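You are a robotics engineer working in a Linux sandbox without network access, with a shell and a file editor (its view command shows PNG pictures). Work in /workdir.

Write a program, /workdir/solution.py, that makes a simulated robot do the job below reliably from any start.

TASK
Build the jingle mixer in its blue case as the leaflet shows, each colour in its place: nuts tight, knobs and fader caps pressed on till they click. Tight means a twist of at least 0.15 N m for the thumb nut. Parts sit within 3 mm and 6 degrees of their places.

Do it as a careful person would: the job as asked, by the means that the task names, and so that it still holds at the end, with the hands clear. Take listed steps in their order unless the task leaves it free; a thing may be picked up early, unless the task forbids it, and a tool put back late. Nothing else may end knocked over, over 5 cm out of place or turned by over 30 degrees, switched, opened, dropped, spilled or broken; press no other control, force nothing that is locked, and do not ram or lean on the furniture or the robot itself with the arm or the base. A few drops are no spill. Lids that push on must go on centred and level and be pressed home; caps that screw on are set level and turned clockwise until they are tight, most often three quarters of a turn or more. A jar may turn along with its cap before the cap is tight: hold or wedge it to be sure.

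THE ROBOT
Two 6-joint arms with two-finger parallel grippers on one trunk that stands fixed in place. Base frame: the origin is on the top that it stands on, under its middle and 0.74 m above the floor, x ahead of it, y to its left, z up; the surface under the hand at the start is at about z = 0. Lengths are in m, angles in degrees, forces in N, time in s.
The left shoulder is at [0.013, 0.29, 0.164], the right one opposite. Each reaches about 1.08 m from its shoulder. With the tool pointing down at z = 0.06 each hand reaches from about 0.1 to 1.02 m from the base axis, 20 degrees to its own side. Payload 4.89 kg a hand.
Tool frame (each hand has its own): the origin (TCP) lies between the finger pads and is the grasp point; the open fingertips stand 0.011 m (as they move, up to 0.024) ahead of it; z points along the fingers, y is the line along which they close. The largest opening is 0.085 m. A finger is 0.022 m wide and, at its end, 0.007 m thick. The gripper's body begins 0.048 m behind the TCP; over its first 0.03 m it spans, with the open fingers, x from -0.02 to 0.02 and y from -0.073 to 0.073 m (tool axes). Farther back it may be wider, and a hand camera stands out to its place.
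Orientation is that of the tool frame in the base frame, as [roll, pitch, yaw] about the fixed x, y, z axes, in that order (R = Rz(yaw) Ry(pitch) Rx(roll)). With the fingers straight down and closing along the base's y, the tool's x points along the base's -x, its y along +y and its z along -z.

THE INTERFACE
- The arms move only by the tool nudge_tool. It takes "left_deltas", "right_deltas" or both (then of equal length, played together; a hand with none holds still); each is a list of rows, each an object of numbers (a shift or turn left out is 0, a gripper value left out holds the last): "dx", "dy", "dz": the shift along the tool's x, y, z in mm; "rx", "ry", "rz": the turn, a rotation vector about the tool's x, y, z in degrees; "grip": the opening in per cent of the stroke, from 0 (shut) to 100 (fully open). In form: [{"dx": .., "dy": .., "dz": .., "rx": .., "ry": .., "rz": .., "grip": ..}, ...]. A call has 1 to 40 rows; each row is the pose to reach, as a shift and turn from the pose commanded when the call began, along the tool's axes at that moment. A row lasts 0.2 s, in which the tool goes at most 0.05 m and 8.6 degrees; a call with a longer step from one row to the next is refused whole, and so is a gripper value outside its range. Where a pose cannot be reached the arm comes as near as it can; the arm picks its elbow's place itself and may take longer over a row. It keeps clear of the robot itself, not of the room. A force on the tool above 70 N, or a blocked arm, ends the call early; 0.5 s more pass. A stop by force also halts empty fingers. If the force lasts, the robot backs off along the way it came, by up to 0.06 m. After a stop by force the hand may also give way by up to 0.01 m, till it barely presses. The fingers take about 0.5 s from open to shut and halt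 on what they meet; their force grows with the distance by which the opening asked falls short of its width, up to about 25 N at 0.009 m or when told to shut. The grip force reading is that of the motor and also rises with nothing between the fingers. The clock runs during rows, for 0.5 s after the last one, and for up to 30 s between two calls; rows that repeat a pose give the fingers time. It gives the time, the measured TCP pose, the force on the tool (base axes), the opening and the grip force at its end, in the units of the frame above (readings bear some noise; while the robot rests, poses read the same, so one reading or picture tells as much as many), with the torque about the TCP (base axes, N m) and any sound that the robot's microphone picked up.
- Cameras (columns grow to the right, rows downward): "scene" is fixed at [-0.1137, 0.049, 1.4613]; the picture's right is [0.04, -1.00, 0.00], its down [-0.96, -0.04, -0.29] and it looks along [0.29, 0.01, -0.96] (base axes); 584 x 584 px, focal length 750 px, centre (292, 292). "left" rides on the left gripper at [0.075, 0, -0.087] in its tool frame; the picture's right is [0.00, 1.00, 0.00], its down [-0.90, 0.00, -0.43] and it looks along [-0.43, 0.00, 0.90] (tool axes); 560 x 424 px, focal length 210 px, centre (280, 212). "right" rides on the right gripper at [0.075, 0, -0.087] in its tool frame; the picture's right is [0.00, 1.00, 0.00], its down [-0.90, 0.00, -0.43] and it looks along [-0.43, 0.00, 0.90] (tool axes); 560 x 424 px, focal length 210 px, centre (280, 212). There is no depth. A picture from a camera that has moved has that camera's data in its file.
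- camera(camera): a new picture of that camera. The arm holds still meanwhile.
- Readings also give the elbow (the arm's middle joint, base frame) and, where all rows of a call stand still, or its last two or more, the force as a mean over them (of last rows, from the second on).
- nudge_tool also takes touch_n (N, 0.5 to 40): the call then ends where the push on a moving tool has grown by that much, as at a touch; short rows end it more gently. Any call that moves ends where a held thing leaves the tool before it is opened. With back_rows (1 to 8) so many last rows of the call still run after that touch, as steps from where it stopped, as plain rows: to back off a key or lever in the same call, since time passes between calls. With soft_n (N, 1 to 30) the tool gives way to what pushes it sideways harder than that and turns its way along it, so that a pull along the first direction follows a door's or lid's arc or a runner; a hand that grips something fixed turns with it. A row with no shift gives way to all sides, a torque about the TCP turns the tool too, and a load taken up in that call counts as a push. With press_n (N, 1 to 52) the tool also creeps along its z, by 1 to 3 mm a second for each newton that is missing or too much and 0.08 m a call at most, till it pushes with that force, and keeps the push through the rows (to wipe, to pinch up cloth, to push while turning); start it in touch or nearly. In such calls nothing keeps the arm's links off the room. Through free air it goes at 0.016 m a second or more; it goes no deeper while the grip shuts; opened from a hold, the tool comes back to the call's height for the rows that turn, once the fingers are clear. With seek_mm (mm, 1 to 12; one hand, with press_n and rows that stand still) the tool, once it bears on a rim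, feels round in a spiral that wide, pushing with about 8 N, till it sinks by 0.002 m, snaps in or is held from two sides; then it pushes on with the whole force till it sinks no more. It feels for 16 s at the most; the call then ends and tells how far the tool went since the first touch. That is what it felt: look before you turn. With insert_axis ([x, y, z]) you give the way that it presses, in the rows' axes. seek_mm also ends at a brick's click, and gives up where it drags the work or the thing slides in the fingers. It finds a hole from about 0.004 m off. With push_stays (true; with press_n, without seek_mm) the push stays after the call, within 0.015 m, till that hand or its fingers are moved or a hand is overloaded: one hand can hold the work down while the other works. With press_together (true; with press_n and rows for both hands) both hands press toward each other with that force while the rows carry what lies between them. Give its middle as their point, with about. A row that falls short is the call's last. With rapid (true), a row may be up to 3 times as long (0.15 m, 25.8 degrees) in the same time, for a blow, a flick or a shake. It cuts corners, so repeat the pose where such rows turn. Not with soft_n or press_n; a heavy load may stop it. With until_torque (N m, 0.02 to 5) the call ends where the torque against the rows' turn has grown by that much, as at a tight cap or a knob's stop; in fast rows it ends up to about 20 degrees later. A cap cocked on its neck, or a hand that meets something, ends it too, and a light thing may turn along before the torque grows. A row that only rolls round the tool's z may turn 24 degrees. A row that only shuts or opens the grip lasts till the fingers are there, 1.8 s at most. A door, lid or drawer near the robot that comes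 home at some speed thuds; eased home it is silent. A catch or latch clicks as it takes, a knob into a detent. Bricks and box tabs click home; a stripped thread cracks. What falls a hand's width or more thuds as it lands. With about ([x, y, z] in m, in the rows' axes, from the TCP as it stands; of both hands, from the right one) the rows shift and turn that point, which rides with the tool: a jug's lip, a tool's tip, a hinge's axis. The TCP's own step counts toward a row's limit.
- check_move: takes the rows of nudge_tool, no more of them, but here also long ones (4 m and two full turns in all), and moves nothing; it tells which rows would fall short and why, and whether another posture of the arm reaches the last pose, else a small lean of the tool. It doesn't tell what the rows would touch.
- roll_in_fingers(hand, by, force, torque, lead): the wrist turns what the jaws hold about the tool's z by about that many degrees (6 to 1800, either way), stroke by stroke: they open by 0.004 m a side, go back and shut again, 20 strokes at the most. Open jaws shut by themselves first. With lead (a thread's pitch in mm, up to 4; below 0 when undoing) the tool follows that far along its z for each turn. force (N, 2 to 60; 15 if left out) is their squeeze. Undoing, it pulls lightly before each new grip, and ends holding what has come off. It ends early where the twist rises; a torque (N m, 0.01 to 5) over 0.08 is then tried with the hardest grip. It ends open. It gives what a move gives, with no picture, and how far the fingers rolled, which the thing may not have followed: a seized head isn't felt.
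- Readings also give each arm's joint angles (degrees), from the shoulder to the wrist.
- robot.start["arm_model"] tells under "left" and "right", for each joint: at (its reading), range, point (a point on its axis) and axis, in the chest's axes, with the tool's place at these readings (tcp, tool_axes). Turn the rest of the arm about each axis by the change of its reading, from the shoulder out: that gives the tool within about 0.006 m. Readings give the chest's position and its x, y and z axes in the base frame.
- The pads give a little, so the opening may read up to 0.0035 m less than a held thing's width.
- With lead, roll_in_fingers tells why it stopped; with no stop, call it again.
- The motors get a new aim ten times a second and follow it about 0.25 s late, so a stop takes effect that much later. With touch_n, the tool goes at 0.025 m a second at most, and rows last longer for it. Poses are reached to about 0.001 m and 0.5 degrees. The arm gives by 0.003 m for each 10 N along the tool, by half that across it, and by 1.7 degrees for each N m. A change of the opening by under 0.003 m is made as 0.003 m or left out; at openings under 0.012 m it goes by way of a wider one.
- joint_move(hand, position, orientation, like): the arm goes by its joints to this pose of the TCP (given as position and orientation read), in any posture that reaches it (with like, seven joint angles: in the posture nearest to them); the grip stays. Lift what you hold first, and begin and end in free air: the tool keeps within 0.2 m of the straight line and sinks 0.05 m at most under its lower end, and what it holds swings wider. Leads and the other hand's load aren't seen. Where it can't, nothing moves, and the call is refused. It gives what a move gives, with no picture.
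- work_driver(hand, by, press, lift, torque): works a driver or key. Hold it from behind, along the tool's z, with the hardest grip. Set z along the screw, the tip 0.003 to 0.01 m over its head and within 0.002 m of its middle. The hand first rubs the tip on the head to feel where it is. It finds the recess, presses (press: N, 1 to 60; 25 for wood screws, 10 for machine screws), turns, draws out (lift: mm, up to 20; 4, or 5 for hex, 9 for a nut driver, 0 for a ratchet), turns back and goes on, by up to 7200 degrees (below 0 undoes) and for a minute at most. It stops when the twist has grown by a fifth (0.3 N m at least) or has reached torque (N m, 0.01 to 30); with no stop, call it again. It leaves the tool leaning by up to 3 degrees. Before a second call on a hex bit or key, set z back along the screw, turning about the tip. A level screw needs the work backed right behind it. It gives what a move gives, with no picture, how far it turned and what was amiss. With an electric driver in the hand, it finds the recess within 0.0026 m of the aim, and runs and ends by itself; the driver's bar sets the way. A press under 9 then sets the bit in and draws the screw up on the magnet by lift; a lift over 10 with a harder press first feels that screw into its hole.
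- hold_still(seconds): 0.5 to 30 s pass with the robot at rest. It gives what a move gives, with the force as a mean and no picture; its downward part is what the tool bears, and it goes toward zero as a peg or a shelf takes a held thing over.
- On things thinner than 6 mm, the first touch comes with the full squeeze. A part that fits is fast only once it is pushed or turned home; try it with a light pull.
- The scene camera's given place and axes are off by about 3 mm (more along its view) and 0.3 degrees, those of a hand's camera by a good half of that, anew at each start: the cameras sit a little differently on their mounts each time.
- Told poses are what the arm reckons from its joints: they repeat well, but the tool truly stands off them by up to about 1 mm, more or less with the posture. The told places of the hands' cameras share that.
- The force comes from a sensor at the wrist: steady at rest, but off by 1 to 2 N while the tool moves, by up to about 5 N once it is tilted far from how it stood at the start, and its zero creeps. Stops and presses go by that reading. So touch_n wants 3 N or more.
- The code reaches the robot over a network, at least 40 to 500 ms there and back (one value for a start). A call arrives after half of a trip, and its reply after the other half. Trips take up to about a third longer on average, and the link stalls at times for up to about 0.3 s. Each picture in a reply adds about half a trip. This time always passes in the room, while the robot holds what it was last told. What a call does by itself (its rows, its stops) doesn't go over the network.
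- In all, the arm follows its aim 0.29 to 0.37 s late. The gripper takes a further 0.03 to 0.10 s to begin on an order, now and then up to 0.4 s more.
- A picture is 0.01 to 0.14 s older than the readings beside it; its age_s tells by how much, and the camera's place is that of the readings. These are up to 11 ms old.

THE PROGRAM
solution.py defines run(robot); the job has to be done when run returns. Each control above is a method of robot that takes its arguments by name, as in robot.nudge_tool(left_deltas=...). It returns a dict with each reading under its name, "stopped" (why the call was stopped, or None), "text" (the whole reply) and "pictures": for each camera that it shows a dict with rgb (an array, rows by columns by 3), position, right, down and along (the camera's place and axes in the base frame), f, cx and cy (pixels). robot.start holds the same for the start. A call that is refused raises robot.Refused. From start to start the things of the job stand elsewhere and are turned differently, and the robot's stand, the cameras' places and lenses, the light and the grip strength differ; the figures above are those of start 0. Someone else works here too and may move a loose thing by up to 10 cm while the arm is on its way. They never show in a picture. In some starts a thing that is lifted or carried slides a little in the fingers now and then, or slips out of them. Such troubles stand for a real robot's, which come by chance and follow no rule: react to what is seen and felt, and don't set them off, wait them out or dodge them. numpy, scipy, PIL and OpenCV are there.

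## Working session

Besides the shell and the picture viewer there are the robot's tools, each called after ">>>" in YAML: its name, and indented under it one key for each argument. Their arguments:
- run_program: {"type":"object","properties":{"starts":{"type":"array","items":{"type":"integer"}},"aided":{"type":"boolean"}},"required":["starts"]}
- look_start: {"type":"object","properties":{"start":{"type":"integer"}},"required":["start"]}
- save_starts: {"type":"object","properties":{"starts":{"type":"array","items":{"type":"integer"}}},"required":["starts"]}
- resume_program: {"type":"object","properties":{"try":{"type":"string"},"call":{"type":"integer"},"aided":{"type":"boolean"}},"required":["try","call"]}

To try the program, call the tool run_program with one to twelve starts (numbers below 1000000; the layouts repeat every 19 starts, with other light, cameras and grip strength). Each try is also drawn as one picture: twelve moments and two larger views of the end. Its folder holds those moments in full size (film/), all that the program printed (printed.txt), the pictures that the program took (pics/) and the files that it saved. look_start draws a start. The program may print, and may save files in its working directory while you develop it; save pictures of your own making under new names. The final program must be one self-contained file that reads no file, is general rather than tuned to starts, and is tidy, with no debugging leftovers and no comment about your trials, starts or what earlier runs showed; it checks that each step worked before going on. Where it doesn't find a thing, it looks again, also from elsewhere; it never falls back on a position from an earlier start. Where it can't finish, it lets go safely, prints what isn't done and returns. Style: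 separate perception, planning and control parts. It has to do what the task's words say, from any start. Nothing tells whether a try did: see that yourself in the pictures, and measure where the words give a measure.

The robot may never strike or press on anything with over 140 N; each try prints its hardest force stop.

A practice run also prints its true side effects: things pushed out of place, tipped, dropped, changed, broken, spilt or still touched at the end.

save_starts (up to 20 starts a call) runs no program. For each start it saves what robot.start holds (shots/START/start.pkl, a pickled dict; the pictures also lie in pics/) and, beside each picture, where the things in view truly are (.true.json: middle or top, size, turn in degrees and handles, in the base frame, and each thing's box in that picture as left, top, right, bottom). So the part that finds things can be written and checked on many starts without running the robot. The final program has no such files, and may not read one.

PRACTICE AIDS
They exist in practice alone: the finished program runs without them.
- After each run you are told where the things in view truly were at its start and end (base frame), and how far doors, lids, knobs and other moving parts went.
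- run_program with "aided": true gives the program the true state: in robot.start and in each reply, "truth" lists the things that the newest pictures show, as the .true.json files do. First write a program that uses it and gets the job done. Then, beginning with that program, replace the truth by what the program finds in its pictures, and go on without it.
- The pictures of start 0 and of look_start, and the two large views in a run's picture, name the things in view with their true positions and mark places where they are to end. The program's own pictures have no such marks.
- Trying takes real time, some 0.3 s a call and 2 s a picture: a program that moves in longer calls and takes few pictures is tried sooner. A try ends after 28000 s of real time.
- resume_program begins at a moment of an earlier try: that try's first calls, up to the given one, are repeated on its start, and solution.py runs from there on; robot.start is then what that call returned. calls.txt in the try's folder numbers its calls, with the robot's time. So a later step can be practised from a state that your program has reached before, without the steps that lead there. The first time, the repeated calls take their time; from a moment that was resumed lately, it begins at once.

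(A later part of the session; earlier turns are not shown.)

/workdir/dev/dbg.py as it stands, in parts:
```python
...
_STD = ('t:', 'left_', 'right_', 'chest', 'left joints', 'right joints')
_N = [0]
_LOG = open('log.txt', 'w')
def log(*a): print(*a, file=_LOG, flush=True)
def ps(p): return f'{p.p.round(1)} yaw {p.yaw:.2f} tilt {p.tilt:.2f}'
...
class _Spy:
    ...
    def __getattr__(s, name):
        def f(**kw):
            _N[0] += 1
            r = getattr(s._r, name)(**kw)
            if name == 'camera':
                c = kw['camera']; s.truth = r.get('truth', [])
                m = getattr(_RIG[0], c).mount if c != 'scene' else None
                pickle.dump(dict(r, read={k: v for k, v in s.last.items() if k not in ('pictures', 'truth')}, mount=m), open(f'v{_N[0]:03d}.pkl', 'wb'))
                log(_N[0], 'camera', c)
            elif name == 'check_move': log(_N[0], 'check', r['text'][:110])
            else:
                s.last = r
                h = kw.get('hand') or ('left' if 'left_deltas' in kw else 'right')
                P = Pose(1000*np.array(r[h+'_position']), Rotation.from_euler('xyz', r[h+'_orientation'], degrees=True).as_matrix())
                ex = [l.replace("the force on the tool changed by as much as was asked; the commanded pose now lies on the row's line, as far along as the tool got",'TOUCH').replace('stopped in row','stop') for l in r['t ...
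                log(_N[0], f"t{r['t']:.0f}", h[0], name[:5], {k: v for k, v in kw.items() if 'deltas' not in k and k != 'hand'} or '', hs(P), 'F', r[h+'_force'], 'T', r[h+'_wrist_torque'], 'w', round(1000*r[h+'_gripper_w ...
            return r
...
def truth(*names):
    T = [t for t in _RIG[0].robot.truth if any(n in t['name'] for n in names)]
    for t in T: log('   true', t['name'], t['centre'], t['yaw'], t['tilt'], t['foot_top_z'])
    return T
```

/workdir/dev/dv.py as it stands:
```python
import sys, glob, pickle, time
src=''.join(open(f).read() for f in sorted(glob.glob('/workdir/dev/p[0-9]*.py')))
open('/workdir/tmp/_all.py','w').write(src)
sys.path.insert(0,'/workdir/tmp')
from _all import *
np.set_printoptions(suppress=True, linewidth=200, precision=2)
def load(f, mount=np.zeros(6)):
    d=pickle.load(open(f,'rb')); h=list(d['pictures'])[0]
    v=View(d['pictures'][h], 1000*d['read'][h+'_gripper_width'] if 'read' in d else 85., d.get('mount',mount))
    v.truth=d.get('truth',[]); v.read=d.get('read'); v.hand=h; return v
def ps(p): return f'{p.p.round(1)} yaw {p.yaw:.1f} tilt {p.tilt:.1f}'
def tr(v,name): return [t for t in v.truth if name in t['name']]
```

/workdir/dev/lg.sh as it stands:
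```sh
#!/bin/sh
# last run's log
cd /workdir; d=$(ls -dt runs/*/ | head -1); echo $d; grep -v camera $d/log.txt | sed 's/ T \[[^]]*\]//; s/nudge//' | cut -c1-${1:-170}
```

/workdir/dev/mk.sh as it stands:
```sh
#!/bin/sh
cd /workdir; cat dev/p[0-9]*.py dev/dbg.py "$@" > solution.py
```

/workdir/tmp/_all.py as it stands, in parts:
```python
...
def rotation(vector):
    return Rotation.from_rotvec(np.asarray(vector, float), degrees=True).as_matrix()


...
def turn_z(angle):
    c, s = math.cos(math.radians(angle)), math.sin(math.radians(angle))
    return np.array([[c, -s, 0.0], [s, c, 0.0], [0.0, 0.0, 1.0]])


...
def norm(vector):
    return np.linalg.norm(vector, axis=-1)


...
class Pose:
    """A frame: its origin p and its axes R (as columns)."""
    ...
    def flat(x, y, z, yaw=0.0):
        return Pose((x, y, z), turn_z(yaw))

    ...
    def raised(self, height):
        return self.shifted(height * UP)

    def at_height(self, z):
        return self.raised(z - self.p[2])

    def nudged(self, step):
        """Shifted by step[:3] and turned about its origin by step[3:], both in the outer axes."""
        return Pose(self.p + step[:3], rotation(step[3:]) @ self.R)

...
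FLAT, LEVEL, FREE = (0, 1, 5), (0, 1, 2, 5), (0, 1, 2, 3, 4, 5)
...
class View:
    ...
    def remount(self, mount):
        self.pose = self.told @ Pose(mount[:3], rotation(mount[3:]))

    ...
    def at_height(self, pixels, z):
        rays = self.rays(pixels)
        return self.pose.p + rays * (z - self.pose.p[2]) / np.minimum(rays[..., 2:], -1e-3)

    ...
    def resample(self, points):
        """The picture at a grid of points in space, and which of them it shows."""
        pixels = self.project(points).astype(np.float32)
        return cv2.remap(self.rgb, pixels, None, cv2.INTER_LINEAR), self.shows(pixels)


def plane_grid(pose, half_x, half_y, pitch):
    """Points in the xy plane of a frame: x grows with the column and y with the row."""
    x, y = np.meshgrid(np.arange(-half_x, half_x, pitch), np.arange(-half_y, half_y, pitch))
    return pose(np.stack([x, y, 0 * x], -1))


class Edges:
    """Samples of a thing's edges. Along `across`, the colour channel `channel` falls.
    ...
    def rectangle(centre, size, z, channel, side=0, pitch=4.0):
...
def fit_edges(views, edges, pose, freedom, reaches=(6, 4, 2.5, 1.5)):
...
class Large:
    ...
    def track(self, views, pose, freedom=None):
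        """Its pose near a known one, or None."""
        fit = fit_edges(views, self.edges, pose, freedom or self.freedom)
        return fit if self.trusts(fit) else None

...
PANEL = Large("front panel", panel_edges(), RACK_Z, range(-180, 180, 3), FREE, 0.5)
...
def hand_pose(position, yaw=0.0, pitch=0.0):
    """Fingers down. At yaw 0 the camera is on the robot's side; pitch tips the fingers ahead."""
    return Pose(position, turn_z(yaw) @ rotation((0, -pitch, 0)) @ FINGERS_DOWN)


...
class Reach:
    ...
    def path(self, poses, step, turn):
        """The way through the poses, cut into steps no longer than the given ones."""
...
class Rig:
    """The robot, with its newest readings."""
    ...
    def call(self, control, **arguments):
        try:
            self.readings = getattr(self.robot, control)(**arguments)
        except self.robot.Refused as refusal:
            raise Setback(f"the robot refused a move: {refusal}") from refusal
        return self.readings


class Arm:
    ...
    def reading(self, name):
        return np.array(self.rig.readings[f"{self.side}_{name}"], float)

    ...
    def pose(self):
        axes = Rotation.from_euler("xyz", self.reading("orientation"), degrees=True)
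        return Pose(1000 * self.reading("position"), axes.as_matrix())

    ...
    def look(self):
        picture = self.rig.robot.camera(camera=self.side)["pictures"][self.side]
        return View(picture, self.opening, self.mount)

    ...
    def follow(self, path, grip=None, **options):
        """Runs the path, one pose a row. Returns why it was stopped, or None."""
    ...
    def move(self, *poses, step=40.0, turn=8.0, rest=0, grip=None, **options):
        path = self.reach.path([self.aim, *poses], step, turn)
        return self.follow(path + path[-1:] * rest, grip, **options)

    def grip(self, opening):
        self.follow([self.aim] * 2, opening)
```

View /workdir/tmp/a.png

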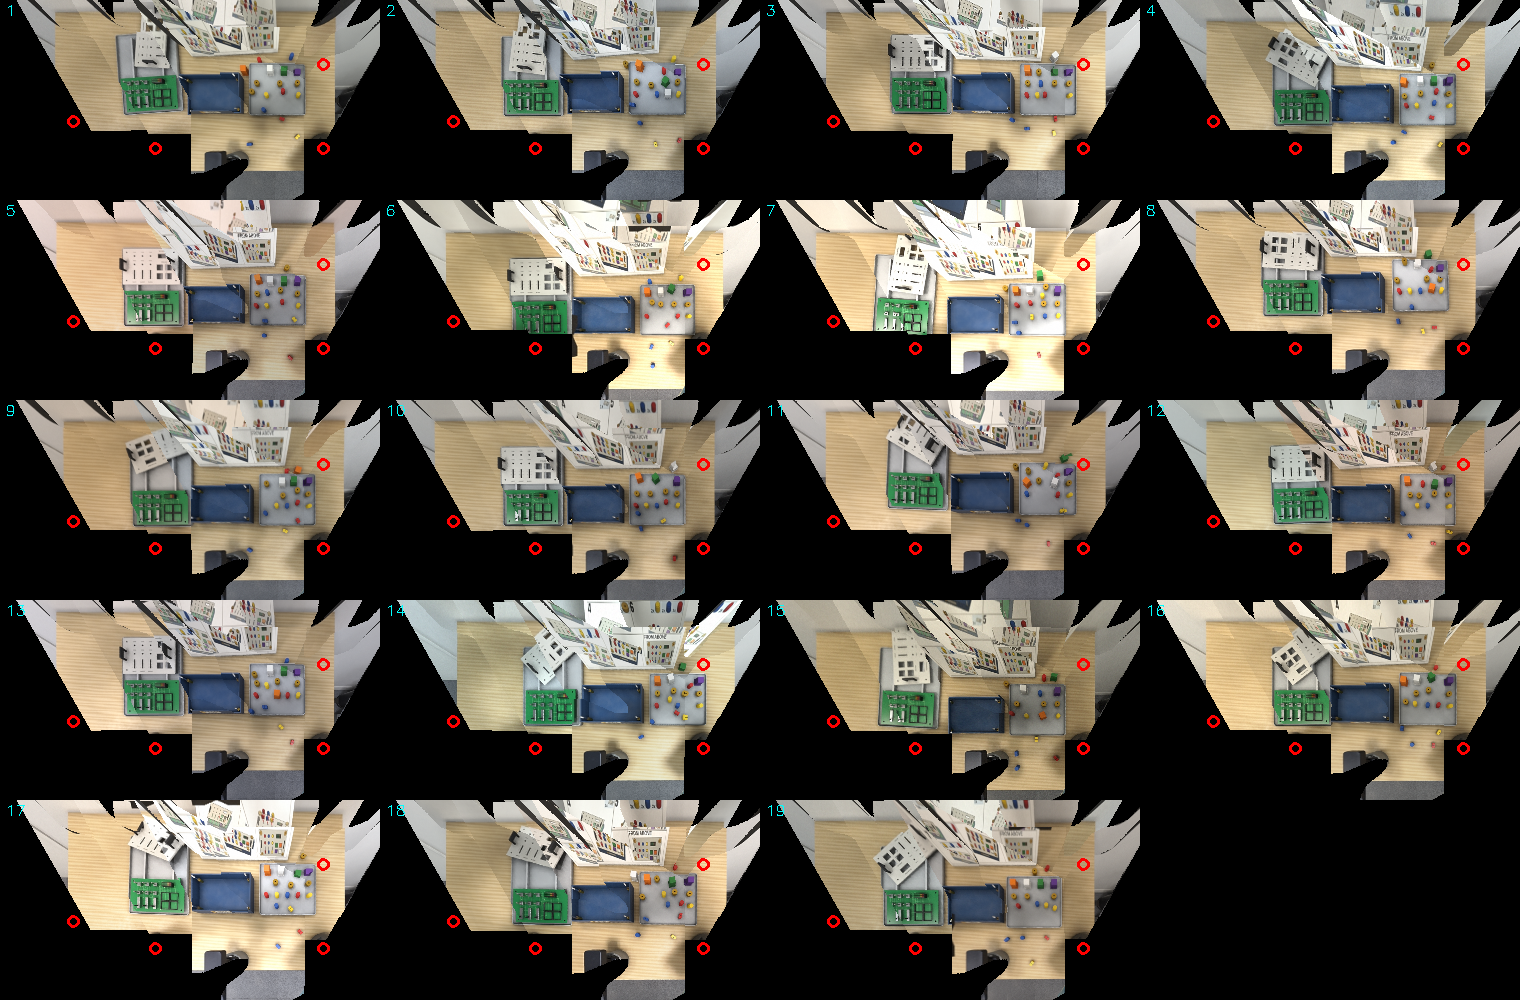

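>>> resume_program:
  try: "017_start0"
  call: 161
  aided: true

```text
start 0: the program ran to its end; ended at 348 s after 19 calls; force stops 0; side effects: none; picture: runs/020_start0/film.png
truly, at the start (base frame, m): circuit board middle [0.265, 0.425, 0.032], turned -90.0 degrees; front panel middle [0.522, 0.444, 0.029], turned 133.0 degrees; green jingle pad middle [0.371, -0.208, 0.015], turned -90.0 degrees; orange jingle pad middle [0.371, -0.08, 0.015], turned -90.0 degrees; purple jingle pad middle [0.371, -0.272, 0.015], turned -90.0 degrees; white jingle pad middle [0.371, -0.144, 0.015], turned -90.0 degrees; thumb nut middle [0.311, -0.08, 0.011], turned -90.0 degrees; thumb nut middle [0.311, -0.144, 0.011], turned -90.0 degrees; thumb nut middle [0.434, -0.179, 0.007], turned -92.0 degrees; thumb nut middle [0.311, -0.272, 0.011], turned -90.0 degrees; red knob middle [0.265, -0.101, 0.014], turned -126.0 degrees; red knob middle [0.454, -0.237, 0.01], turned -6.0 degrees; blue knob middle [0.275, -0.192, 0.014], turned 16.0 degrees; blue knob middle [0.111, -0.119, 0.01], turned 52.0 degrees; yellow knob middle [0.268, -0.235, 0.014], turned -116.0 degrees; yellow knob middle [0.254, -0.276, 0.014], turned -90.0 degrees
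truly, at the end (base frame, m): circuit board middle [0.27, 0.11, 0.036], turned -90.0 degrees; front panel middle [0.269, 0.109, 0.047], turned -90.0 degrees; green jingle pad middle [0.266, 0.07, 0.034], turned -90.0 degrees; orange jingle pad middle [0.266, 0.028, 0.034], turned -90.0 degrees; purple jingle pad middle [0.223, 0.07, 0.034], turned -90.0 degrees; white jingle pad middle [0.224, 0.028, 0.034], turned -91.0 degrees; thumb nut middle [0.202, 0.226, 0.048], turned -90.0 degrees; thumb nut middle [0.311, -0.144, 0.011], turned -90.0 degrees; thumb nut middle [0.434, -0.179, 0.007], turned -92.0 degrees; red knob middle [0.265, -0.101, 0.014], turned -126.0 degrees; red knob middle [0.454, -0.237, 0.01], turned -6.0 degrees; blue knob middle [0.275, -0.192, 0.014], turned 16.0 degrees; blue knob middle [0.111, -0.119, 0.01], turned 52.0 degrees; blue fader cap middle [0.103, -0.042, 0.008], turned 42.0 degrees; yellow fader cap middle [-0.013, -0.164, 0.008], turned 53.0 degrees; mixer case middle [0.269, 0.11, 0.023], turned -90.0 degrees
```

```bash
cd /workdir; dev/lg.sh 500 | grep -v -E "nut \[0.(31|43)" | tail -n +8
```

```text
10 t282 r   [202.7 226.9  77.1] yaw 0.0 lean [ 0.  -0.1] F [0.1, 0.2, -0.3] w 24.8 25.0 
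   true thumb nut [0.202, 0.227, 0.058] -90.0 0 [0.051, 0.065]
12 t285 r  {'touch_n': 4} [202.6 226.8  69.2] yaw 0.0 lean [ 0.  -0.1] F [-0.3, 1.2, -3.1] w 24.8 25.0 ['stop 10 (right hand): TOUCH']
   true thumb nut [0.202, 0.227, 0.05] -90.0 0 [0.043, 0.057]
14 t290 r  {'press_n': 8, 'seek_mm': 3} [202.7 226.3  69.2] yaw 0.0 lean [0.1 0.6] F [0.5, 2.0, 0.2] w 24.8 25.1 ['the right tool went since the first touch: [-0.0003, -0.001, -0.0001]', 'stop 3 (right hand): it sank and bears again, or is held from two sides; the commanded pose is now the measured one']
   true thumb nut [0.202, 0.226, 0.05] -90.0 0 [0.043, 0.057]
16 t319 r roll_ {'by': 360, 'lead': 1.0, 'torque': 0.25} [202.2 226.3  67.9] yaw -0.2 lean [0.3 0.6] F [0.2, 0.9, -0.2] w 38.0 0.1 ['fingers rolled: 360.0', 'strokes: 4']
   true thumb nut [0.202, 0.227, 0.049] -90.0 0 [0.042, 0.056]
18 t348 r roll_ {'by': 360, 'lead': 1.0, 'torque': 0.25} [202.1 226.3  66.3] yaw -0.2 lean [0.2 0.6] F [0.3, 0.7, -0.3] w 37.6 0.1 ['fingers rolled: 360.0', 'strokes: 4']
   true thumb nut [0.202, 0.226, 0.048] -90.0 0 [0.041, 0.055]
```

```bash
cd /workdir; cat > tmp/e6.py <<'EOF'
def run(robot):
    rig=Rig(robot); a,b=rig.left,rig.right
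    b.mount=np.array([1.63,0.45,-0.06,0.03,0.06,-0.13])
    t0=time.time()
    rig.call('roll_in_fingers',hand='right',by=1800,lead=1.0,torque=0.25); b.look(); truth('nut','case'); log(time.time()-t0)
    b.aim=b.pose; b.grip(0)
    b.move(b.aim.nudged(np.array([0,0,0,0,0,-30.])),turn=1,until_torque=0.2); b.look(); truth('nut','case')
    b.grip(38); b.move(b.aim.at_height(110))
    b.move(hand_pose((300,110,130)),grip=45,rest=1)
    P=PANEL.track([b.look()],Pose.flat(270,110,37,-90),LEVEL).pose; log(ps(P))
    g=hand_pose((311.5,-144,36))
    b.move(g.at_height(100),rest=1); b.move(g,step=10,touch_n=5); b.grip(0); b.look()
    t=hand_pose(P((117,-67,0)),0).at_height(46+32)
    b.move(g.at_height(100),t.at_height(100),t.raised(5),rest=1)
    b.move(t.raised(-10),step=1,touch_n=4); b.look(); truth('nut')
    for i in range(2):
        rig.call('roll_in_fingers',hand='right',by=1800,lead=1.0,torque=0.25); b.look(); truth('nut','case')
    b.aim=b.pose; b.move(b.aim.at_height(110))
    b.move(hand_pose((300,110,130)),grip=40,rest=1)
    P=PANEL.track([b.look()],Pose.flat(270,110,37,-90),LEVEL).pose; log(ps(P))
    g=hand_pose((265.5,-101,4+4+23.7))
    b.move(g.at_height(100),rest=1); b.move(g,step=10,touch_n=5); b.grip(0); b.look()
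    t=hand_pose(P((-80,50,0)),0).at_height(51+27.7)
    b.move(g.at_height(100),t.at_height(100),t.raised(5),rest=1); b.look()
    b.move(t.raised(-15),step=1,touch_n=4); b.look(); truth('red knob')
    b.follow([b.aim]*8,press_n=25); b.look(); truth('red knob')
    b.grip(30); b.move(b.aim.at_height(110)); b.look(); truth('red knob')
    g=hand_pose((104,-42,3+23.7),42+90)
    b.move(g.at_height(100),rest=1); b.look(); b.move(g,step=10,touch_n=5); b.grip(0); b.look()
    t=hand_pose(P((-42,-52,0)),0).at_height(47+26.7)
    b.move(g.at_height(100),t.at_height(100),t.raised(5),rest=1); b.look()
    b.move(t.raised(-15),step=1,touch_n=4); b.look(); truth('blue fader')
    b.follow([b.aim]*3,press_n=25,seek_mm=3); b.look(); truth('blue fader')
    b.grip(24); b.move(b.aim.at_height(110)); b.look(); truth('blue fader')
EOF
dev/mk.sh tmp/e6.py; tail -1 runs/020_start0/calls.txt
```

```text
180 347.7 s camera
```

>>> resume_program:
  try: "020_start0"
  call: 180
  aided: true

```text
start 0: the program ran to its end; ended at 506 s after 50 calls; force stops 0; side effects: none; picture: runs/021_start0/film.png
truly, at the start (base frame, m): circuit board middle [0.265, 0.425, 0.032], turned -90.0 degrees; front panel middle [0.522, 0.444, 0.029], turned 133.0 degrees; green jingle pad middle [0.371, -0.208, 0.015], turned -90.0 degrees; orange jingle pad middle [0.371, -0.08, 0.015], turned -90.0 degrees; purple jingle pad middle [0.371, -0.272, 0.015], turned -90.0 degrees; white jingle pad middle [0.371, -0.144, 0.015], turned -90.0 degrees; thumb nut middle [0.311, -0.08, 0.011], turned -90.0 degrees; thumb nut middle [0.311, -0.144, 0.011], turned -90.0 degrees; thumb nut middle [0.434, -0.179, 0.007], turned -92.0 degrees; thumb nut middle [0.311, -0.272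, 0.011], turned -90.0 degrees; red knob middle [0.265, -0.101, 0.014], turned -126.0 degrees; red knob middle [0.454, -0.237, 0.01], turned -6.0 degrees; blue knob middle [0.275, -0.192, 0.014], turned 16.0 degrees; blue knob middle [0.111, -0.119, 0.01], turned 52.0 degrees; yellow knob middle [0.268, -0.235, 0.014], turned -116.0 degrees; yellow knob middle [0.254, -0.276, 0.014], turned -90.0 degrees
truly, at the end (base frame, m): circuit board middle [0.27, 0.109, 0.036], turned -90.0 degrees; front panel middle [0.269, 0.109, 0.047], turned -90.0 degrees; green jingle pad middle [0.266, 0.069, 0.034], turned -89.0 degrees; orange jingle pad middle [0.267, 0.027, 0.034], turned -90.0 degrees; purple jingle pad middle [0.224, 0.068, 0.034], turned -89.0 degrees; white jingle pad middle [0.225, 0.027, 0.034], turned -90.0 degrees; thumb nut middle [0.201, 0.226, 0.045], turned -19.0 degrees; thumb nut middle [0.215, 0.001, 0.044], turned 165.0 degrees; thumb nut middle [0.434, -0.179, 0.007], turned -92.0 degrees; red knob middle [0.319, 0.189, 0.048], turned -123.0 degrees; red knob middle [0.454, -0.237, 0.01], turned -6.0 degrees; blue knob middle [0.275, -0.192, 0.014], turned 16.0 degrees; blue knob middle [0.111, -0.119, 0.01], turned 52.0 degrees; yellow knob middle [0.268, -0.235, 0.014], turned -116.0 degrees; yellow knob middle [0.254, -0.276, 0.014], turned -90.0 degrees; red fader cap middle [0.111, -0.238, 0.008], turned -42.0 degrees
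```

```bash
cd /workdir; dev/lg.sh 500 | grep -v -E "nut \[0.(31|43)" | grep -v -E "^[0-9]+ t[0-9]+ r   .*[0-9] $"; grep until_torque runs/021_start0/log.txt | cut -c1-170
```

```text
runs/021_start0/
1 t410 r roll_ {'by': 1800, 'lead': 1.0, 'torque': 0.25} [201.1 225.8  62.4] yaw -80.6 lean [0.7 0. ] F [0.4, 0.6, -0.3] w 37.6 0.1 ['fingers rolled: 980.0', 'strokes: 6']
   true thumb nut [0.201, 0.226, 0.045] 9.0 0 [0.038, 0.052]
92.96711349487305
4 t418 r  {'until_torque': 0.2} [200.9 225.8  62.4] yaw -109.2 lean [ 0.4 -0.3] F [-5.3, 3.3, -0.4] w 24.8 24.8 
   true thumb nut [0.201, 0.226, 0.045] -19.0 0 [0.038, 0.052]
[269.3 108.6  37. ] yaw -89.59 tilt 0.00
11 t430 r  {'touch_n': 5} [ 320.8 -142.2   34.7] yaw 1.1 lean [-0.3  0.1] F [0.6, 0.9, -0.1] w 44.8 0.1 
15 t437 r  {'touch_n': 4} [210.2  -9.9  76.9] yaw 1.1 lean [-0.3  0.1] F [0.5, 0.4, -0.3] w 24.8 24.7 ['stop 8 (right hand): TOUCH']
   true thumb nut [0.201, 0.226, 0.045] -19.0 0 [0.038, 0.052]
   true thumb nut [0.2, -0.01, 0.053] -90.0 1 [0.046, 0.06]
17 t456 r roll_ {'by': 1800, 'lead': 1.0, 'torque': 0.25} [209.9 -10.5  75.1] yaw 81.3 lean [-0.6 -0. ] F [0.0, 1.1, 0.0] w 0.0 20.2 ['fingers rolled: 100.0', 'strokes: 2', 'stopped: the grip shut on nothing']
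   true thumb nut [0.201, 0.226, 0.045] -19.0 0 [0.038, 0.052]
   true thumb nut [0.214, 0.002, 0.044] 165.0 0 [0.037, 0.051]
19 t459 r roll_ {'by': 1800, 'lead': 1.0, 'torque': 0.25} [209.9 -10.5  75.1] yaw 81.3 lean [-0.6 -0. ] F [0.1, 0.8, -0.2] w 0.0 20.9 ['fingers rolled: 0.0', 'strokes: 0', 'stopped: the jaws are shut, and hold nothing']
   true thumb nut [0.201, 0.226, 0.045] -19.0 0 [0.038, 0.052]
   true thumb nut [0.214, 0.002, 0.044] 165.0 0 [0.037, 0.051]
[269.6 108.8  36.9] yaw -89.60 tilt 0.00
25 t469 r  {'touch_n': 5} [ 265.  -101.    31.6] yaw -0.0 lean [-0.1  0. ] F [-0.1, 0.7, 0.2] w 40.0 0.1 
30 t478 r  {'touch_n': 4} [319.2 189.8  66.8] yaw -0.0 lean [-0.1  0. ] F [-0.2, 0.9, 0.5] w 19.6 24.8 ['stop 19 (right hand): TOUCH']
   true red knob [0.319, 0.19, 0.049] -127.0 0 [0.039, 0.059]
   true red knob [0.454, -0.237, 0.01] -6.0 0 [0.0, 0.019]
32 t480 r  {'press_n': 25} [319.5 190.1  61.3] yaw 0.0 lean [0.1 0.1] F [-1.2, -2.0, 24.5] w 19.6 24.7 ['heard: snap']
   true red knob [0.319, 0.19, 0.048] -124.0 0 [0.038, 0.057]
   true red knob [0.454, -0.237, 0.01] -6.0 0 [0.0, 0.019]
   true red knob [0.319, 0.19, 0.048] -124.0 0 [0.038, 0.057]
   true red knob [0.454, -0.237, 0.01] -6.0 0 [0.0, 0.019]
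39 t492 r  {'touch_n': 5} [103.7 -42.4  23.6] yaw 132.2 lean [-0. -0.] F [-0.4, 1.1, 0.4] w 29.6 0.0 ['stop 8 (right hand): TOUCH']
44 t500 r  {'touch_n': 4} [217.6 150.2  72.1] yaw -0.1 lean [0. 0.] F [-0.2, 1.1, 0.4] w 14.0 24.7 ['stop 9 (right hand): TOUCH']
46 t503 r  {'press_n': 25, 'seek_mm': 3} [216.8 150.3  62.3] yaw -0.1 lean [-0.1  0. ] F [-0.1, 0.3, 1.3] w 14.0 24.7 ['the right tool went since the first touch: [-0.0007, -0.0001, -0.0088]', 'heard: snap', 'stop 3 (right hand): it sank and bears again, or is held from two sides; the commanded pose is now the measured one']
4 t418 r nudge {'until_torque': 0.2} [200.9 225.8  62.4] yaw -109.2 lean [ 0.4 -0.3] F [-5.3, 3.3, -0.4] T [0.01, 0.06, 0.03] w 24.8 24.8 
```

```bash
cd /workdir; python3 - <<'EOF'
s=open('dev/dbg.py').read()
s=s.replace("""f"t{r['t']:.0f}", h[0]""","""f"t{r['t']:.0f}/{time.time()-_T0:.0f}", h[0]""").replace("_N = [0]","_N = [0]; _T0 = time.time()")
open('dev/dbg.py','w').write(s)
EOF
cat > tmp/e7.py <<'EOF'
def run(robot):
    rig=Rig(robot); a,b=rig.left,rig.right
    b.mount=np.array([1.63,0.45,-0.06,0.03,0.06,-0.13])
    def nud(rows,**k): return rig.call('nudge_tool',right_deltas=rows,**k)
    def roll(by,step,dz=0):
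        n=math.ceil(abs(by)/step); return [dict(rz=by*i/n,dz=dz*i/n) for i in range(1,n+1)]
    log(b.reading('joint angles'))
    nud(roll(-215,23.9)+[dict(rz=-215,grip=21/.85)])
    for k in range(6):
        r=nud(roll(310,23.9),until_torque=0.1)
        if r['stopped']: break
        nud([dict(grip=33/.85)]+[dict(dz=0.86,**x) for x in [{}]]+[dict(rz=x['rz'],dz=0.86) for x in roll(-310,23.9)]+[dict(rz=-310,dz=0.86,grip=21/.85)])
    b.look(); truth('nut','case')
    nud([dict(grip=33/.85)]+roll(-90,23.9)+[dict(rz=-90,grip=0)])
    for k in range(6):
        r=nud(roll(3,1.5)+[dict(rz=3)]*3)
        if abs(r['right_wrist_torque'][2])>0.4: break
    b.look(); truth('nut','case')
EOF
dev/mk.sh tmp/e7.py
```

```text
(no output)
```

>>> resume_program:
  try: "020_start0"
  call: 180
  aided: true

```text
start 0: the program ran to its end; ended at 402 s after 19 calls; force stops 0; side effects: mixer nut0 is still touched; picture: runs/022_start0/film.png
truly, at the start (base frame, m): circuit board middle [0.265, 0.425, 0.032], turned -90.0 degrees; front panel middle [0.522, 0.444, 0.029], turned 133.0 degrees; green jingle pad middle [0.371, -0.208, 0.015], turned -90.0 degrees; orange jingle pad middle [0.371, -0.08, 0.015], turned -90.0 degrees; purple jingle pad middle [0.371, -0.272, 0.015], turned -90.0 degrees; white jingle pad middle [0.371, -0.144, 0.015], turned -90.0 degrees; thumb nut middle [0.311, -0.08, 0.011], turned -90.0 degrees; thumb nut middle [0.311, -0.144, 0.011], turned -90.0 degrees; thumb nut middle [0.434, -0.179, 0.007], turned -92.0 degrees; thumb nut middle [0.311, -0.272, 0.011], turned -90.0 degrees; red knob middle [0.265, -0.101, 0.014], turned -126.0 degrees; red knob middle [0.454, -0.237, 0.01], turned -6.0 degrees; blue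 knob middle [0.275, -0.192, 0.014], turned 16.0 degrees; blue knob middle [0.111, -0.119, 0.01], turned 52.0 degrees; yellow knob middle [0.268, -0.235, 0.014], turned -116.0 degrees; yellow knob middle [0.254, -0.276, 0.014], turned -90.0 degrees
truly, at the end (base frame, m): circuit board middle [0.27, 0.11, 0.036], turned -90.0 degrees; front panel middle [0.269, 0.109, 0.047], turned -90.0 degrees; green jingle pad middle [0.266, 0.07, 0.034], turned -90.0 degrees; orange jingle pad middle [0.266, 0.028, 0.034], turned -90.0 degrees; purple jingle pad middle [0.223, 0.07, 0.034], turned -90.0 degrees; white jingle pad middle [0.224, 0.028, 0.034], turned -91.0 degrees; thumb nut middle [0.202, 0.226, 0.044], turned -172.0 degrees; thumb nut middle [0.434, -0.179, 0.007], turned -92.0 degrees; red knob middle [0.265, -0.101, 0.014], turned -126.0 degrees; red knob middle [0.454, -0.237, 0.01], turned -6.0 degrees; blue knob middle [0.111, -0.119, 0.01], turned 52.0 degrees; blue fader cap middle [0.103, -0.042, 0.008], turned 42.0 degrees; yellow fader cap middle [-0.013, -0.164, 0.008], turned 53.0 degrees; mixer case middle [0.269, 0.11, 0.023], turned -90.0 degrees; mixer panel tray middle [0.365, 0.425, 0.008], turned -90.0 degrees; mixer leaflet middle [0.568, 0.025, 0.133], turned -90.0 degrees
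```

```bash
cd /workdir; grep -v -E "nut \[0.(31|43)" runs/022_start0/log.txt | cut -c1-300
```

```text
[ 65.9  31.3   0.   92.8 124.7  90.   66.1]
1 t351/4 r nudge  [201.8 226.2  66.7] yaw -145.2 lean [0.4 1. ] F [-0.4, 1.1, 0.2] T [-0.12, 0.04, 0.03] w 24.8 8.5 
2 t355/12 r nudge {'until_torque': 0.1} [201.7 226.3  65.2] yaw -95.6 lean [0.3 0.6] F [-3.1, 1.2, -0.2] T [-0.09, 0.04, 0.04] w 24.8 8.6 
3 t360/16 r nudge  [202.2 226.5  65.5] yaw -145.4 lean [0.3 0.7] F [0.6, 0.7, -0.1] T [-0.11, 0.03, 0.01] w 24.0 6.7 
4 t363/24 r nudge {'until_torque': 0.1} [201.9 226.6  64.4] yaw -95.5 lean [0.2 0.7] F [-3.4, 0.4, -0.4] T [0.0, -0.01, 0.02] w 24.0 6.1 
5 t368/30 r nudge  [202.4 226.6  64.4] yaw -145.5 lean [0.2 0.8] F [0.1, 0.3, -0.2] T [-0.09, 0.04, 0.02] w 24.8 8.9 
6 t372/44 r nudge {'until_torque': 0.1} [201.8 226.7  63.3] yaw -95.4 lean [0.2 0.9] F [-2.9, 1.4, -2.4] T [-0.01, 0.0, -0.02] w 24.8 7.8 
7 t378/53 r nudge  [202.3 226.6  66. ] yaw -145.2 lean [0.1 0.7] F [-0.7, -0.6, 4.4] T [-0.04, 0.03, 0.03] w 24.8 8.3 
8 t381/64 r nudge {'until_torque': 0.1} [201.7 226.3  64. ] yaw -95.1 lean [0.3 0.6] F [-2.9, 0.8, -0.1] T [-0.04, 0.09, 0.04] w 24.8 7.6 
9 t386/71 r nudge  [202.2 226.3  62.8] yaw -145.1 lean [0.3 0.9] F [-0.3, 0.7, -0.1] T [0.01, 0.03, 0.01] w 24.4 7.4 
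10 t389/83 r nudge {'until_torque': 0.1} [201.7 226.6  61.7] yaw -51.8 lean [0.2 0.7] F [-1.5, 0.6, -0.2] T [-0.02, 0.02, -0.06] w 24.0 7.3 ['stop 12 (right hand): the torque grew by the amount asked; the commanded pose is now the measured one']
11 camera right
   true thumb nut [0.202, 0.226, 0.044] -156.0 0 [0.037, 0.051]
   true mixer case [0.269, 0.11, 0.023] -90.0 0 [0.0, 0.046]
12 t392/88 r nudge  [201.9 226.3  61.8] yaw 38.6 lean [0.2 0.8] F [-0.1, 0.0, 0.6] T [-0.13, 0.02, 0.06] w 24.0 25.3 
13 t394/91 r nudge  [201.9 226.3  61.8] yaw 35.4 lean [0.2 0.8] F [-0.3, 0.6, 0.3] T [-0.07, 0.01, 0.12] w 24.0 25.1 
14 t395/94 r nudge  [201.9 226.3  61.8] yaw 32.6 lean [0.2 0.7] F [0.5, -0.2, 0.3] T [-0.02, 0.03, 0.11] w 24.0 24.5 
15 t397/97 r nudge  [201.8 226.3  61.8] yaw 29.4 lean [0.3 0.6] F [-0.2, -1.1, 1.0] T [0.02, -0.16, 0.1] w 24.0 24.8 
16 t399/100 r nudge  [201.8 226.3  61.8] yaw 26.7 lean [0.4 0.6] F [0.0, -0.3, 0.4] T [0.0, -0.06, 0.17] w 24.0 25.0 
17 t400/103 r nudge  [201.9 226.3  61.7] yaw 23.7 lean [0.5 0.6] F [0.7, 1.6, -0.6] T [-0.2, -0.03, 0.14] w 24.0 24.6 
18 t402/106 r nudge  [202.  226.3  61.7] yaw 20.5 lean [0.1 0.5] F [0.3, 0.1, 0.1] T [-0.13, 0.03, 0.18] w 24.4 24.5 
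19 camera right
   true thumb nut [0.202, 0.226, 0.044] -172.0 0 [0.037, 0.051]
   true mixer case [0.269, 0.11, 0.023] -90.0 0 [0.0, 0.046]
```

```bash
cd /workdir; cat > tmp/e8.py <<'EOF'
def run(robot):
    rig=Rig(robot); a,b=rig.left,rig.right
    def nud(rows,**k): return rig.call('nudge_tool',right_deltas=rows,**k)
    def roll(by,step,dz=0):
        n=math.ceil(abs(by)/step); return [dict(rz=by*i/n,dz=dz*i/n) for i in range(1,n+1)]
    for k in range(6):
        r=nud(roll(15,5)+[dict(rz=15)]*2)
    b.look(); truth('nut','case')
    nud([dict(grip=33/.85)])
    nud([dict(dz=-50)])
    for st in (-70,36,-30):
        try: nud(roll(210*np.sign(st),abs(st)),rapid=True)
        except Setback as e: log(e)
    rig.call('hold_still',seconds=5)
EOF
dev/mk.sh tmp/e8.py; tail -1 runs/022_start0/calls.txt
```

```text
199 402.3 s camera
```

>>> resume_program:
  try: "022_start0"
  call: 199
  aided: true

```text
start 0: the program ran to its end; ended at 423 s after 13 calls; force stops 0; side effects: none; picture: runs/023_start0/film.png
truly, at the start (base frame, m): circuit board middle [0.265, 0.425, 0.032], turned -90.0 degrees; front panel middle [0.522, 0.444, 0.029], turned 133.0 degrees; green jingle pad middle [0.371, -0.208, 0.015], turned -90.0 degrees; orange jingle pad middle [0.371, -0.08, 0.015], turned -90.0 degrees; purple jingle pad middle [0.371, -0.272, 0.015], turned -90.0 degrees; white jingle pad middle [0.371, -0.144, 0.015], turned -90.0 degrees; thumb nut middle [0.311, -0.08, 0.011], turned -90.0 degrees; thumb nut middle [0.311, -0.144, 0.011], turned -90.0 degrees; thumb nut middle [0.434, -0.179, 0.007], turned -92.0 degrees; thumb nut middle [0.311, -0.272, 0.011], turned -90.0 degrees; red knob middle [0.265, -0.101, 0.014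], turned -126.0 degrees; red knob middle [0.454, -0.237, 0.01], turned -6.0 degrees; blue knob middle [0.275, -0.192, 0.014], turned 16.0 degrees; blue knob middle [0.111, -0.119, 0.01], turned 52.0 degrees; yellow knob middle [0.268, -0.235, 0.014], turned -116.0 degrees; yellow knob middle [0.254, -0.276, 0.014], turned -90.0 degrees
truly, at the end (base frame, m): circuit board middle [0.27, 0.11, 0.036], turned -90.0 degrees; front panel middle [0.269, 0.109, 0.047], turned -90.0 degrees; green jingle pad middle [0.266, 0.07, 0.034], turned -90.0 degrees; orange jingle pad middle [0.266, 0.028, 0.034], turned -90.0 degrees; purple jingle pad middle [0.223, 0.07, 0.034], turned -90.0 degrees; white jingle pad middle [0.224, 0.028, 0.034], turned -91.0 degrees; thumb nut middle [0.202, 0.226, 0.044], turned 173.0 degrees; thumb nut middle [0.434, -0.179, 0.007], turned -92.0 degrees; red knob middle [0.265, -0.101, 0.014], turned -126.0 degrees; red knob middle [0.454, -0.237, 0.01], turned -6.0 degrees; blue knob middle [0.111, -0.119, 0.01], turned 52.0 degrees; red fader cap middle [0.111, -0.238, 0.008], turned -42.0 degrees; blue fader cap middle [0.103, -0.042, 0.008], turned 42.0 degrees; yellow fader cap middle [-0.013, -0.164, 0.008], turned 53.0 degrees; mixer case middle [0.269, 0.11, 0.023], turned -90.0 degrees; mixer panel tray middle [0.365, 0.425, 0.008], turned -90.0 degrees
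```

```bash
cd /workdir; grep -v -E "nut \[0.(31|43)" runs/023_start0/log.txt | cut -c1-300
```

```text
1 t404/102 r nudge  [201.4 226.   61.3] yaw 5.7 lean [0.3 0.6] F [-0.6, 1.5, -0.2] T [-0.15, 0.03, 0.06] w 24.8 24.7 
2 t406/106 r nudge  [201.4 226.1  61.3] yaw -9.6 lean [0.3 0.6] F [-0.9, -0.2, 0.1] T [-0.05, 0.07, 0.09] w 24.8 25.0 
3 t408/110 r nudge  [202.  225.9  61.4] yaw -24.1 lean [0.4 0.6] F [-0.5, -0.2, 0.8] T [-0.24, 0.12, 0.19] w 24.4 24.8 
4 t410/114 r nudge  [202.  225.9  61.3] yaw -39.7 lean [0.3 0.5] F [1.1, -1.7, -4.0] T [-0.1, 0.12, 0.03] w 24.8 24.8 
5 t412/117 r nudge  [201.4 226.6  61.6] yaw -54.2 lean [0.2 0.6] F [0.0, 1.6, -4.6] T [-0.02, 0.01, 0.21] w 24.4 24.8 
6 t414/120 r nudge  [201.3 227.   61.4] yaw -69.5 lean [0.1 0.6] F [1.6, 2.8, -5.6] T [-0.11, 0.12, 0.1] w 24.8 24.6 
7 camera right
   true thumb nut [0.202, 0.226, 0.044] 173.0 0 [0.037, 0.051]
   true mixer case [0.269, 0.11, 0.023] -90.0 0 [0.0, 0.046]
8 t416/124 r nudge  [201.5 227.1  60.2] yaw -69.5 lean [0.1 0.5] F [0.6, 0.2, 0.2] T [-0.05, 0.09, 0.01] w 33.5 0.2 
9 t417/125 r nudge  [201.4 226.2 112.5] yaw -69.5 lean [0.2 0.6] F [-0.2, 0.7, -0.6] T [-0.08, -0.03, -0.01] w 33.5 0.1 
the robot refused a move: row 1 steps farther than a row can; nothing moved
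the robot refused a move: row 1 steps farther than a row can; nothing moved
the robot refused a move: row 1 steps farther than a row can; nothing moved
13 t423/128 r hold_ {'seconds': 5} [201.5 226.  112. ] yaw -69.5 lean [0.1 0.6] F [0.3, 0.7, -0.6] T [-0.07, 0.03, 0.0] w 33.5 0.0 
```

```bash
cd /workdir; cat > tmp/e8.py <<'EOF'
def run(robot):
    rig=Rig(robot); a,b=rig.left,rig.right
    def nud(rows,**k): return rig.call('nudge_tool',right_deltas=rows,**k)
    def roll(by,step,dz=0):
        n=math.ceil(abs(by)/step); return [dict(rz=by*i/n,dz=dz*i/n) for i in range(1,n+1)]
    nud(roll(-90,23.9)+[dict(rz=-90)]); b.look(); truth('nut')
    for T in (0.15,0.2,0.25,0.3):
        r=nud(roll(120,6),until_torque=T); b.look(); truth('nut')
        nud([dict(grip=33/.85)]+roll(-45,23.9)+[dict(rz=-45,grip=0)])
    rig.call('roll_in_fingers',hand='right',by=120,lead=1.0,torque=0.3,force=40); b.look(); truth('nut','case')
EOF
dev/mk.sh tmp/e8.py
```

```text
(no output)
```

>>> resume_program:
  try: "022_start0"
  call: 199
  aided: true

```text
start 0: the program ran to its end; ended at 442 s after 16 calls; force stops 0; side effects: none; picture: runs/024_start0/film.png
truly, at the start (base frame, m): circuit board middle [0.265, 0.425, 0.032], turned -90.0 degrees; front panel middle [0.522, 0.444, 0.029], turned 133.0 degrees; green jingle pad middle [0.371, -0.208, 0.015], turned -90.0 degrees; orange jingle pad middle [0.371, -0.08, 0.015], turned -90.0 degrees; purple jingle pad middle [0.371, -0.272, 0.015], turned -90.0 degrees; white jingle pad middle [0.371, -0.144, 0.015], turned -90.0 degrees; thumb nut middle [0.311, -0.08, 0.011], turned -90.0 degrees; thumb nut middle [0.311, -0.144, 0.011], turned -90.0 degrees; thumb nut middle [0.434, -0.179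, 0.007], turned -92.0 degrees; thumb nut middle [0.311, -0.272, 0.011], turned -90.0 degrees; red knob middle [0.265, -0.101, 0.014], turned -126.0 degrees; red knob middle [0.454, -0.237, 0.01], turned -6.0 degrees; blue knob middle [0.275, -0.192, 0.014], turned 16.0 degrees; blue knob middle [0.111, -0.119, 0.01], turned 52.0 degrees; yellow knob middle [0.268, -0.235, 0.014], turned -116.0 degrees; yellow knob middle [0.254, -0.276, 0.014], turned -90.0 degrees
truly, at the end (base frame, m): circuit board middle [0.269, 0.11, 0.036], turned -90.0 degrees; front panel middle [0.269, 0.109, 0.047], turned -90.0 degrees; green jingle pad middle [0.266, 0.07, 0.034], turned -90.0 degrees; orange jingle pad middle [0.266, 0.028, 0.034], turned -90.0 degrees; purple jingle pad middle [0.223, 0.069, 0.034], turned -90.0 degrees; white jingle pad middle [0.224, 0.027, 0.034], turned -90.0 degrees; thumb nut middle [0.201, 0.226, 0.044], turned 161.0 degrees; thumb nut middle [0.434, -0.179, 0.007], turned -92.0 degrees; red knob middle [0.265, -0.101, 0.014], turned -126.0 degrees; red knob middle [0.454, -0.237, 0.01], turned -6.0 degrees; blue knob middle [0.111, -0.119, 0.01], turned 52.0 degrees; blue fader cap middle [0.103, -0.042, 0.008], turned 42.0 degrees; yellow fader cap middle [-0.013, -0.164, 0.008], turned 53.0 degrees; mixer case middle [0.269, 0.109, 0.023], turned -90.0 degrees; mixer panel tray middle [0.365, 0.425, 0.008], turned -90.0 degrees; mixer leaflet middle [0.568, 0.025, 0.133], turned -90.0 degrees
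```

```bash
cd /workdir; grep -v -E "nut \[0.(31|43)|camera" runs/024_start0/log.txt | cut -c1-330
```

```text
1 t404/6 r nudge  [201.7 226.4  61.8] yaw 110.4 lean [-0.2  0.7] F [0.3, 1.1, 0.0] T [-0.1, 0.22, -0.03] w 24.0 24.9 
   true thumb nut [0.202, 0.226, 0.044] -85.0 0 [0.037, 0.051]
3 t408/18 r nudge {'until_torque': 0.15} [201.8 226.3  61.5] yaw 32.5 lean [0.3 0.6] F [0.0, -0.1, 0.5] T [0.03, 0.04, -0.16] w 24.0 24.4 ['stop 14 (right hand): the torque grew by the amount asked; the commanded pose is now the measured one']
   true thumb nut [0.202, 0.226, 0.044] -162.0 0 [0.037, 0.051]
5 t410/22 r nudge  [201.6 226.3  61.6] yaw 77.9 lean [0.4 0.4] F [-1.4, 0.9, 0.4] T [-0.1, -0.04, 0.03] w 24.8 24.7 
6 t412/26 r nudge {'until_torque': 0.2} [201.6 226.3  61.3] yaw 59.0 lean [0.4 0.2] F [-0.3, 0.0, 0.9] T [-0.1, -0.09, -0.19] w 24.0 24.8 ['stop 4 (right hand): the torque grew by the amount asked; the commanded pose is now the measured one']
   true thumb nut [0.202, 0.226, 0.044] -166.0 0 [0.037, 0.051]
8 t415/30 r nudge  [201.4 226.3  61.1] yaw 104.3 lean [0.5 0.1] F [-1.0, 0.1, -0.1] T [-0.01, 0.11, 0.07] w 24.8 24.4 
9 t417/34 r nudge {'until_torque': 0.25} [201.5 226.1  61.1] yaw 79.4 lean [0.3 0.1] F [0.2, 0.9, -0.2] T [-0.08, 0.06, -0.13] w 24.4 24.5 ['stop 5 (right hand): the torque grew by the amount asked; the commanded pose is now the measured one']
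   true thumb nut [0.202, 0.226, 0.044] -173.0 0 [0.037, 0.051]
11 t419/38 r nudge  [201.3 225.8  61.1] yaw 125.0 lean [0.4 0.3] F [0.3, 0.5, -0.4] T [-0.07, 0.09, 0.01] w 24.8 25.1 
12 t421/41 r nudge {'until_torque': 0.3} [201.3 225.8  61.1] yaw 108.2 lean [ 0.3 -0. ] F [0.3, 0.8, -0.2] T [-0.09, 0.07, -0.1] w 24.4 24.4 ['stop 4 (right hand): the torque grew by the amount asked; the commanded pose is now the measured one']
   true thumb nut [0.201, 0.226, 0.044] -173.0 0 [0.037, 0.051]
14 t424/45 r nudge  [201.3 225.9  61.1] yaw 153.6 lean [0.2 0.1] F [-0.4, 1.4, -0.3] T [0.07, -0.03, 0.04] w 24.8 25.3 
15 t442/73 r roll_ {'by': 120, 'lead': 1.0, 'torque': 0.3, 'force': 40} [200.3 226.2  60.9] yaw 56.9 lean [ 0.1 -0.1] F [0.6, 0.5, -0.4] T [-0.06, 0.08, 0.01] w 37.2 0.1 ['fingers rolled: 120.0', 'strokes: 3']
   true thumb nut [0.201, 0.226, 0.044] 161.0 0 [0.037, 0.051]
   true mixer case [0.269, 0.109, 0.023] -90.0 0 [0.0, 0.046]
```

```bash
cd /workdir; cat > tmp/t3.py <<'EOF'
import sys; sys.path.insert(0,'/workdir/dev')
from dv import *
ml=np.array([0.58,0.33,0.37,-0.01,-0.14,-0.06]); mr=np.array([1.63,0.45,-0.06,0.03,0.06,-0.13])
V=[load(f) for f in sorted(glob.glob('runs/003_start0/leaf*.pkl'))]
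for v in V: v.remount(ml if v.hand=='left' else mr)
E=Edges.rectangle((0,148.5),(420,297),0,(0,0,1))
P=Pose((500,25,0),turn_z(-90)@rotation((63.5,0,0)))
f=fit_edges(V,E,P,FREE,(15,10,6,4,2)); P=f.pose; print(ps(P),f.share,f.count)
g=plane_grid(P@Pose((0,100,0)),220,110,0.3)[::-1]
best=np.full(g.shape[:2],1e9); out=np.zeros(g.shape,np.float32)
for v in V:
    im,ok=v.resample(g); d=norm(g-v.pose.p); ok&=d<best; out[ok]=im[ok]; best[ok]=d[ok]
out=out.astype(np.uint8)[...,::-1].copy()
for x in range(-200,221,20): cv2.putText(out,str(x),(int((x+220)/.3)-10,725),0,.4,(0,0,255)); cv2.line(out,(int((x+220)/.3),700),(int((x+220)/.3),712),(0,0,255))
for y in range(0,200,10): cv2.putText(out,'-'+str(y),(1432,int((210-y)/.3)+3),0,.4,(0,0,255))
cv2.imwrite('tmp/a.png',out)
pickle.dump((P.p,P.R),open('tmp/leaf.pkl','wb'))
V=[load(f) for f in sorted(glob.glob('runs/004_start0/s?.pkl')+glob.glob('runs/003_start0/tray*.pkl'))]
for v in V: v.remount(ml if v.hand=='left' else mr)
print([(v.hand[0],v.pose.p.round()) for v in V])
for t in V[0].truth+V[-1].truth:
    if 'tray' in t['name']: print(t)
EOF
python3 tmp/t3.py; grep -h -o '"name": "[^"]*tray[^}]*' shots/*/pics/*.true.json | head -3; python3 -c "
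import pickle,glob
S=set()
for f in glob.glob('survey/*/*.pkl')+glob.glob('runs/02*/v*.pkl'):
    for t in pickle.load(open(f,'rb')).get('truth',[]):
        if 'tray' in t['name']: S.add((t['name'],tuple(t['size']),tuple(t['foot_top_z'])))
print(S)"
```

```text
[497.   26.5   5.2] yaw -89.6 tilt 60.0 0.33596554199569273 468
[('r', array([ 275., -179.,  286.])), ('r', array([ 276., -178.,  157.])), ('r', array([ 302., -138.,  166.])), ('r', array([ 227., -139.,  132.])), ('r', array([ 242., -225.,  128.])), ('r', array([ 329., -169.,  166.])), ('r', array([ 108., -130.,  168.])), ('r', array([ 135., -115.,  167.])), ('r', array([ 208., -159.,  122.]))]
{('mixer knob tray', (0.27, 0.25, 0.012), (0.0, 0.012)), ('mixer panel tray', (0.3, 0.385, 0.016), (0.0, 0.016))}
```

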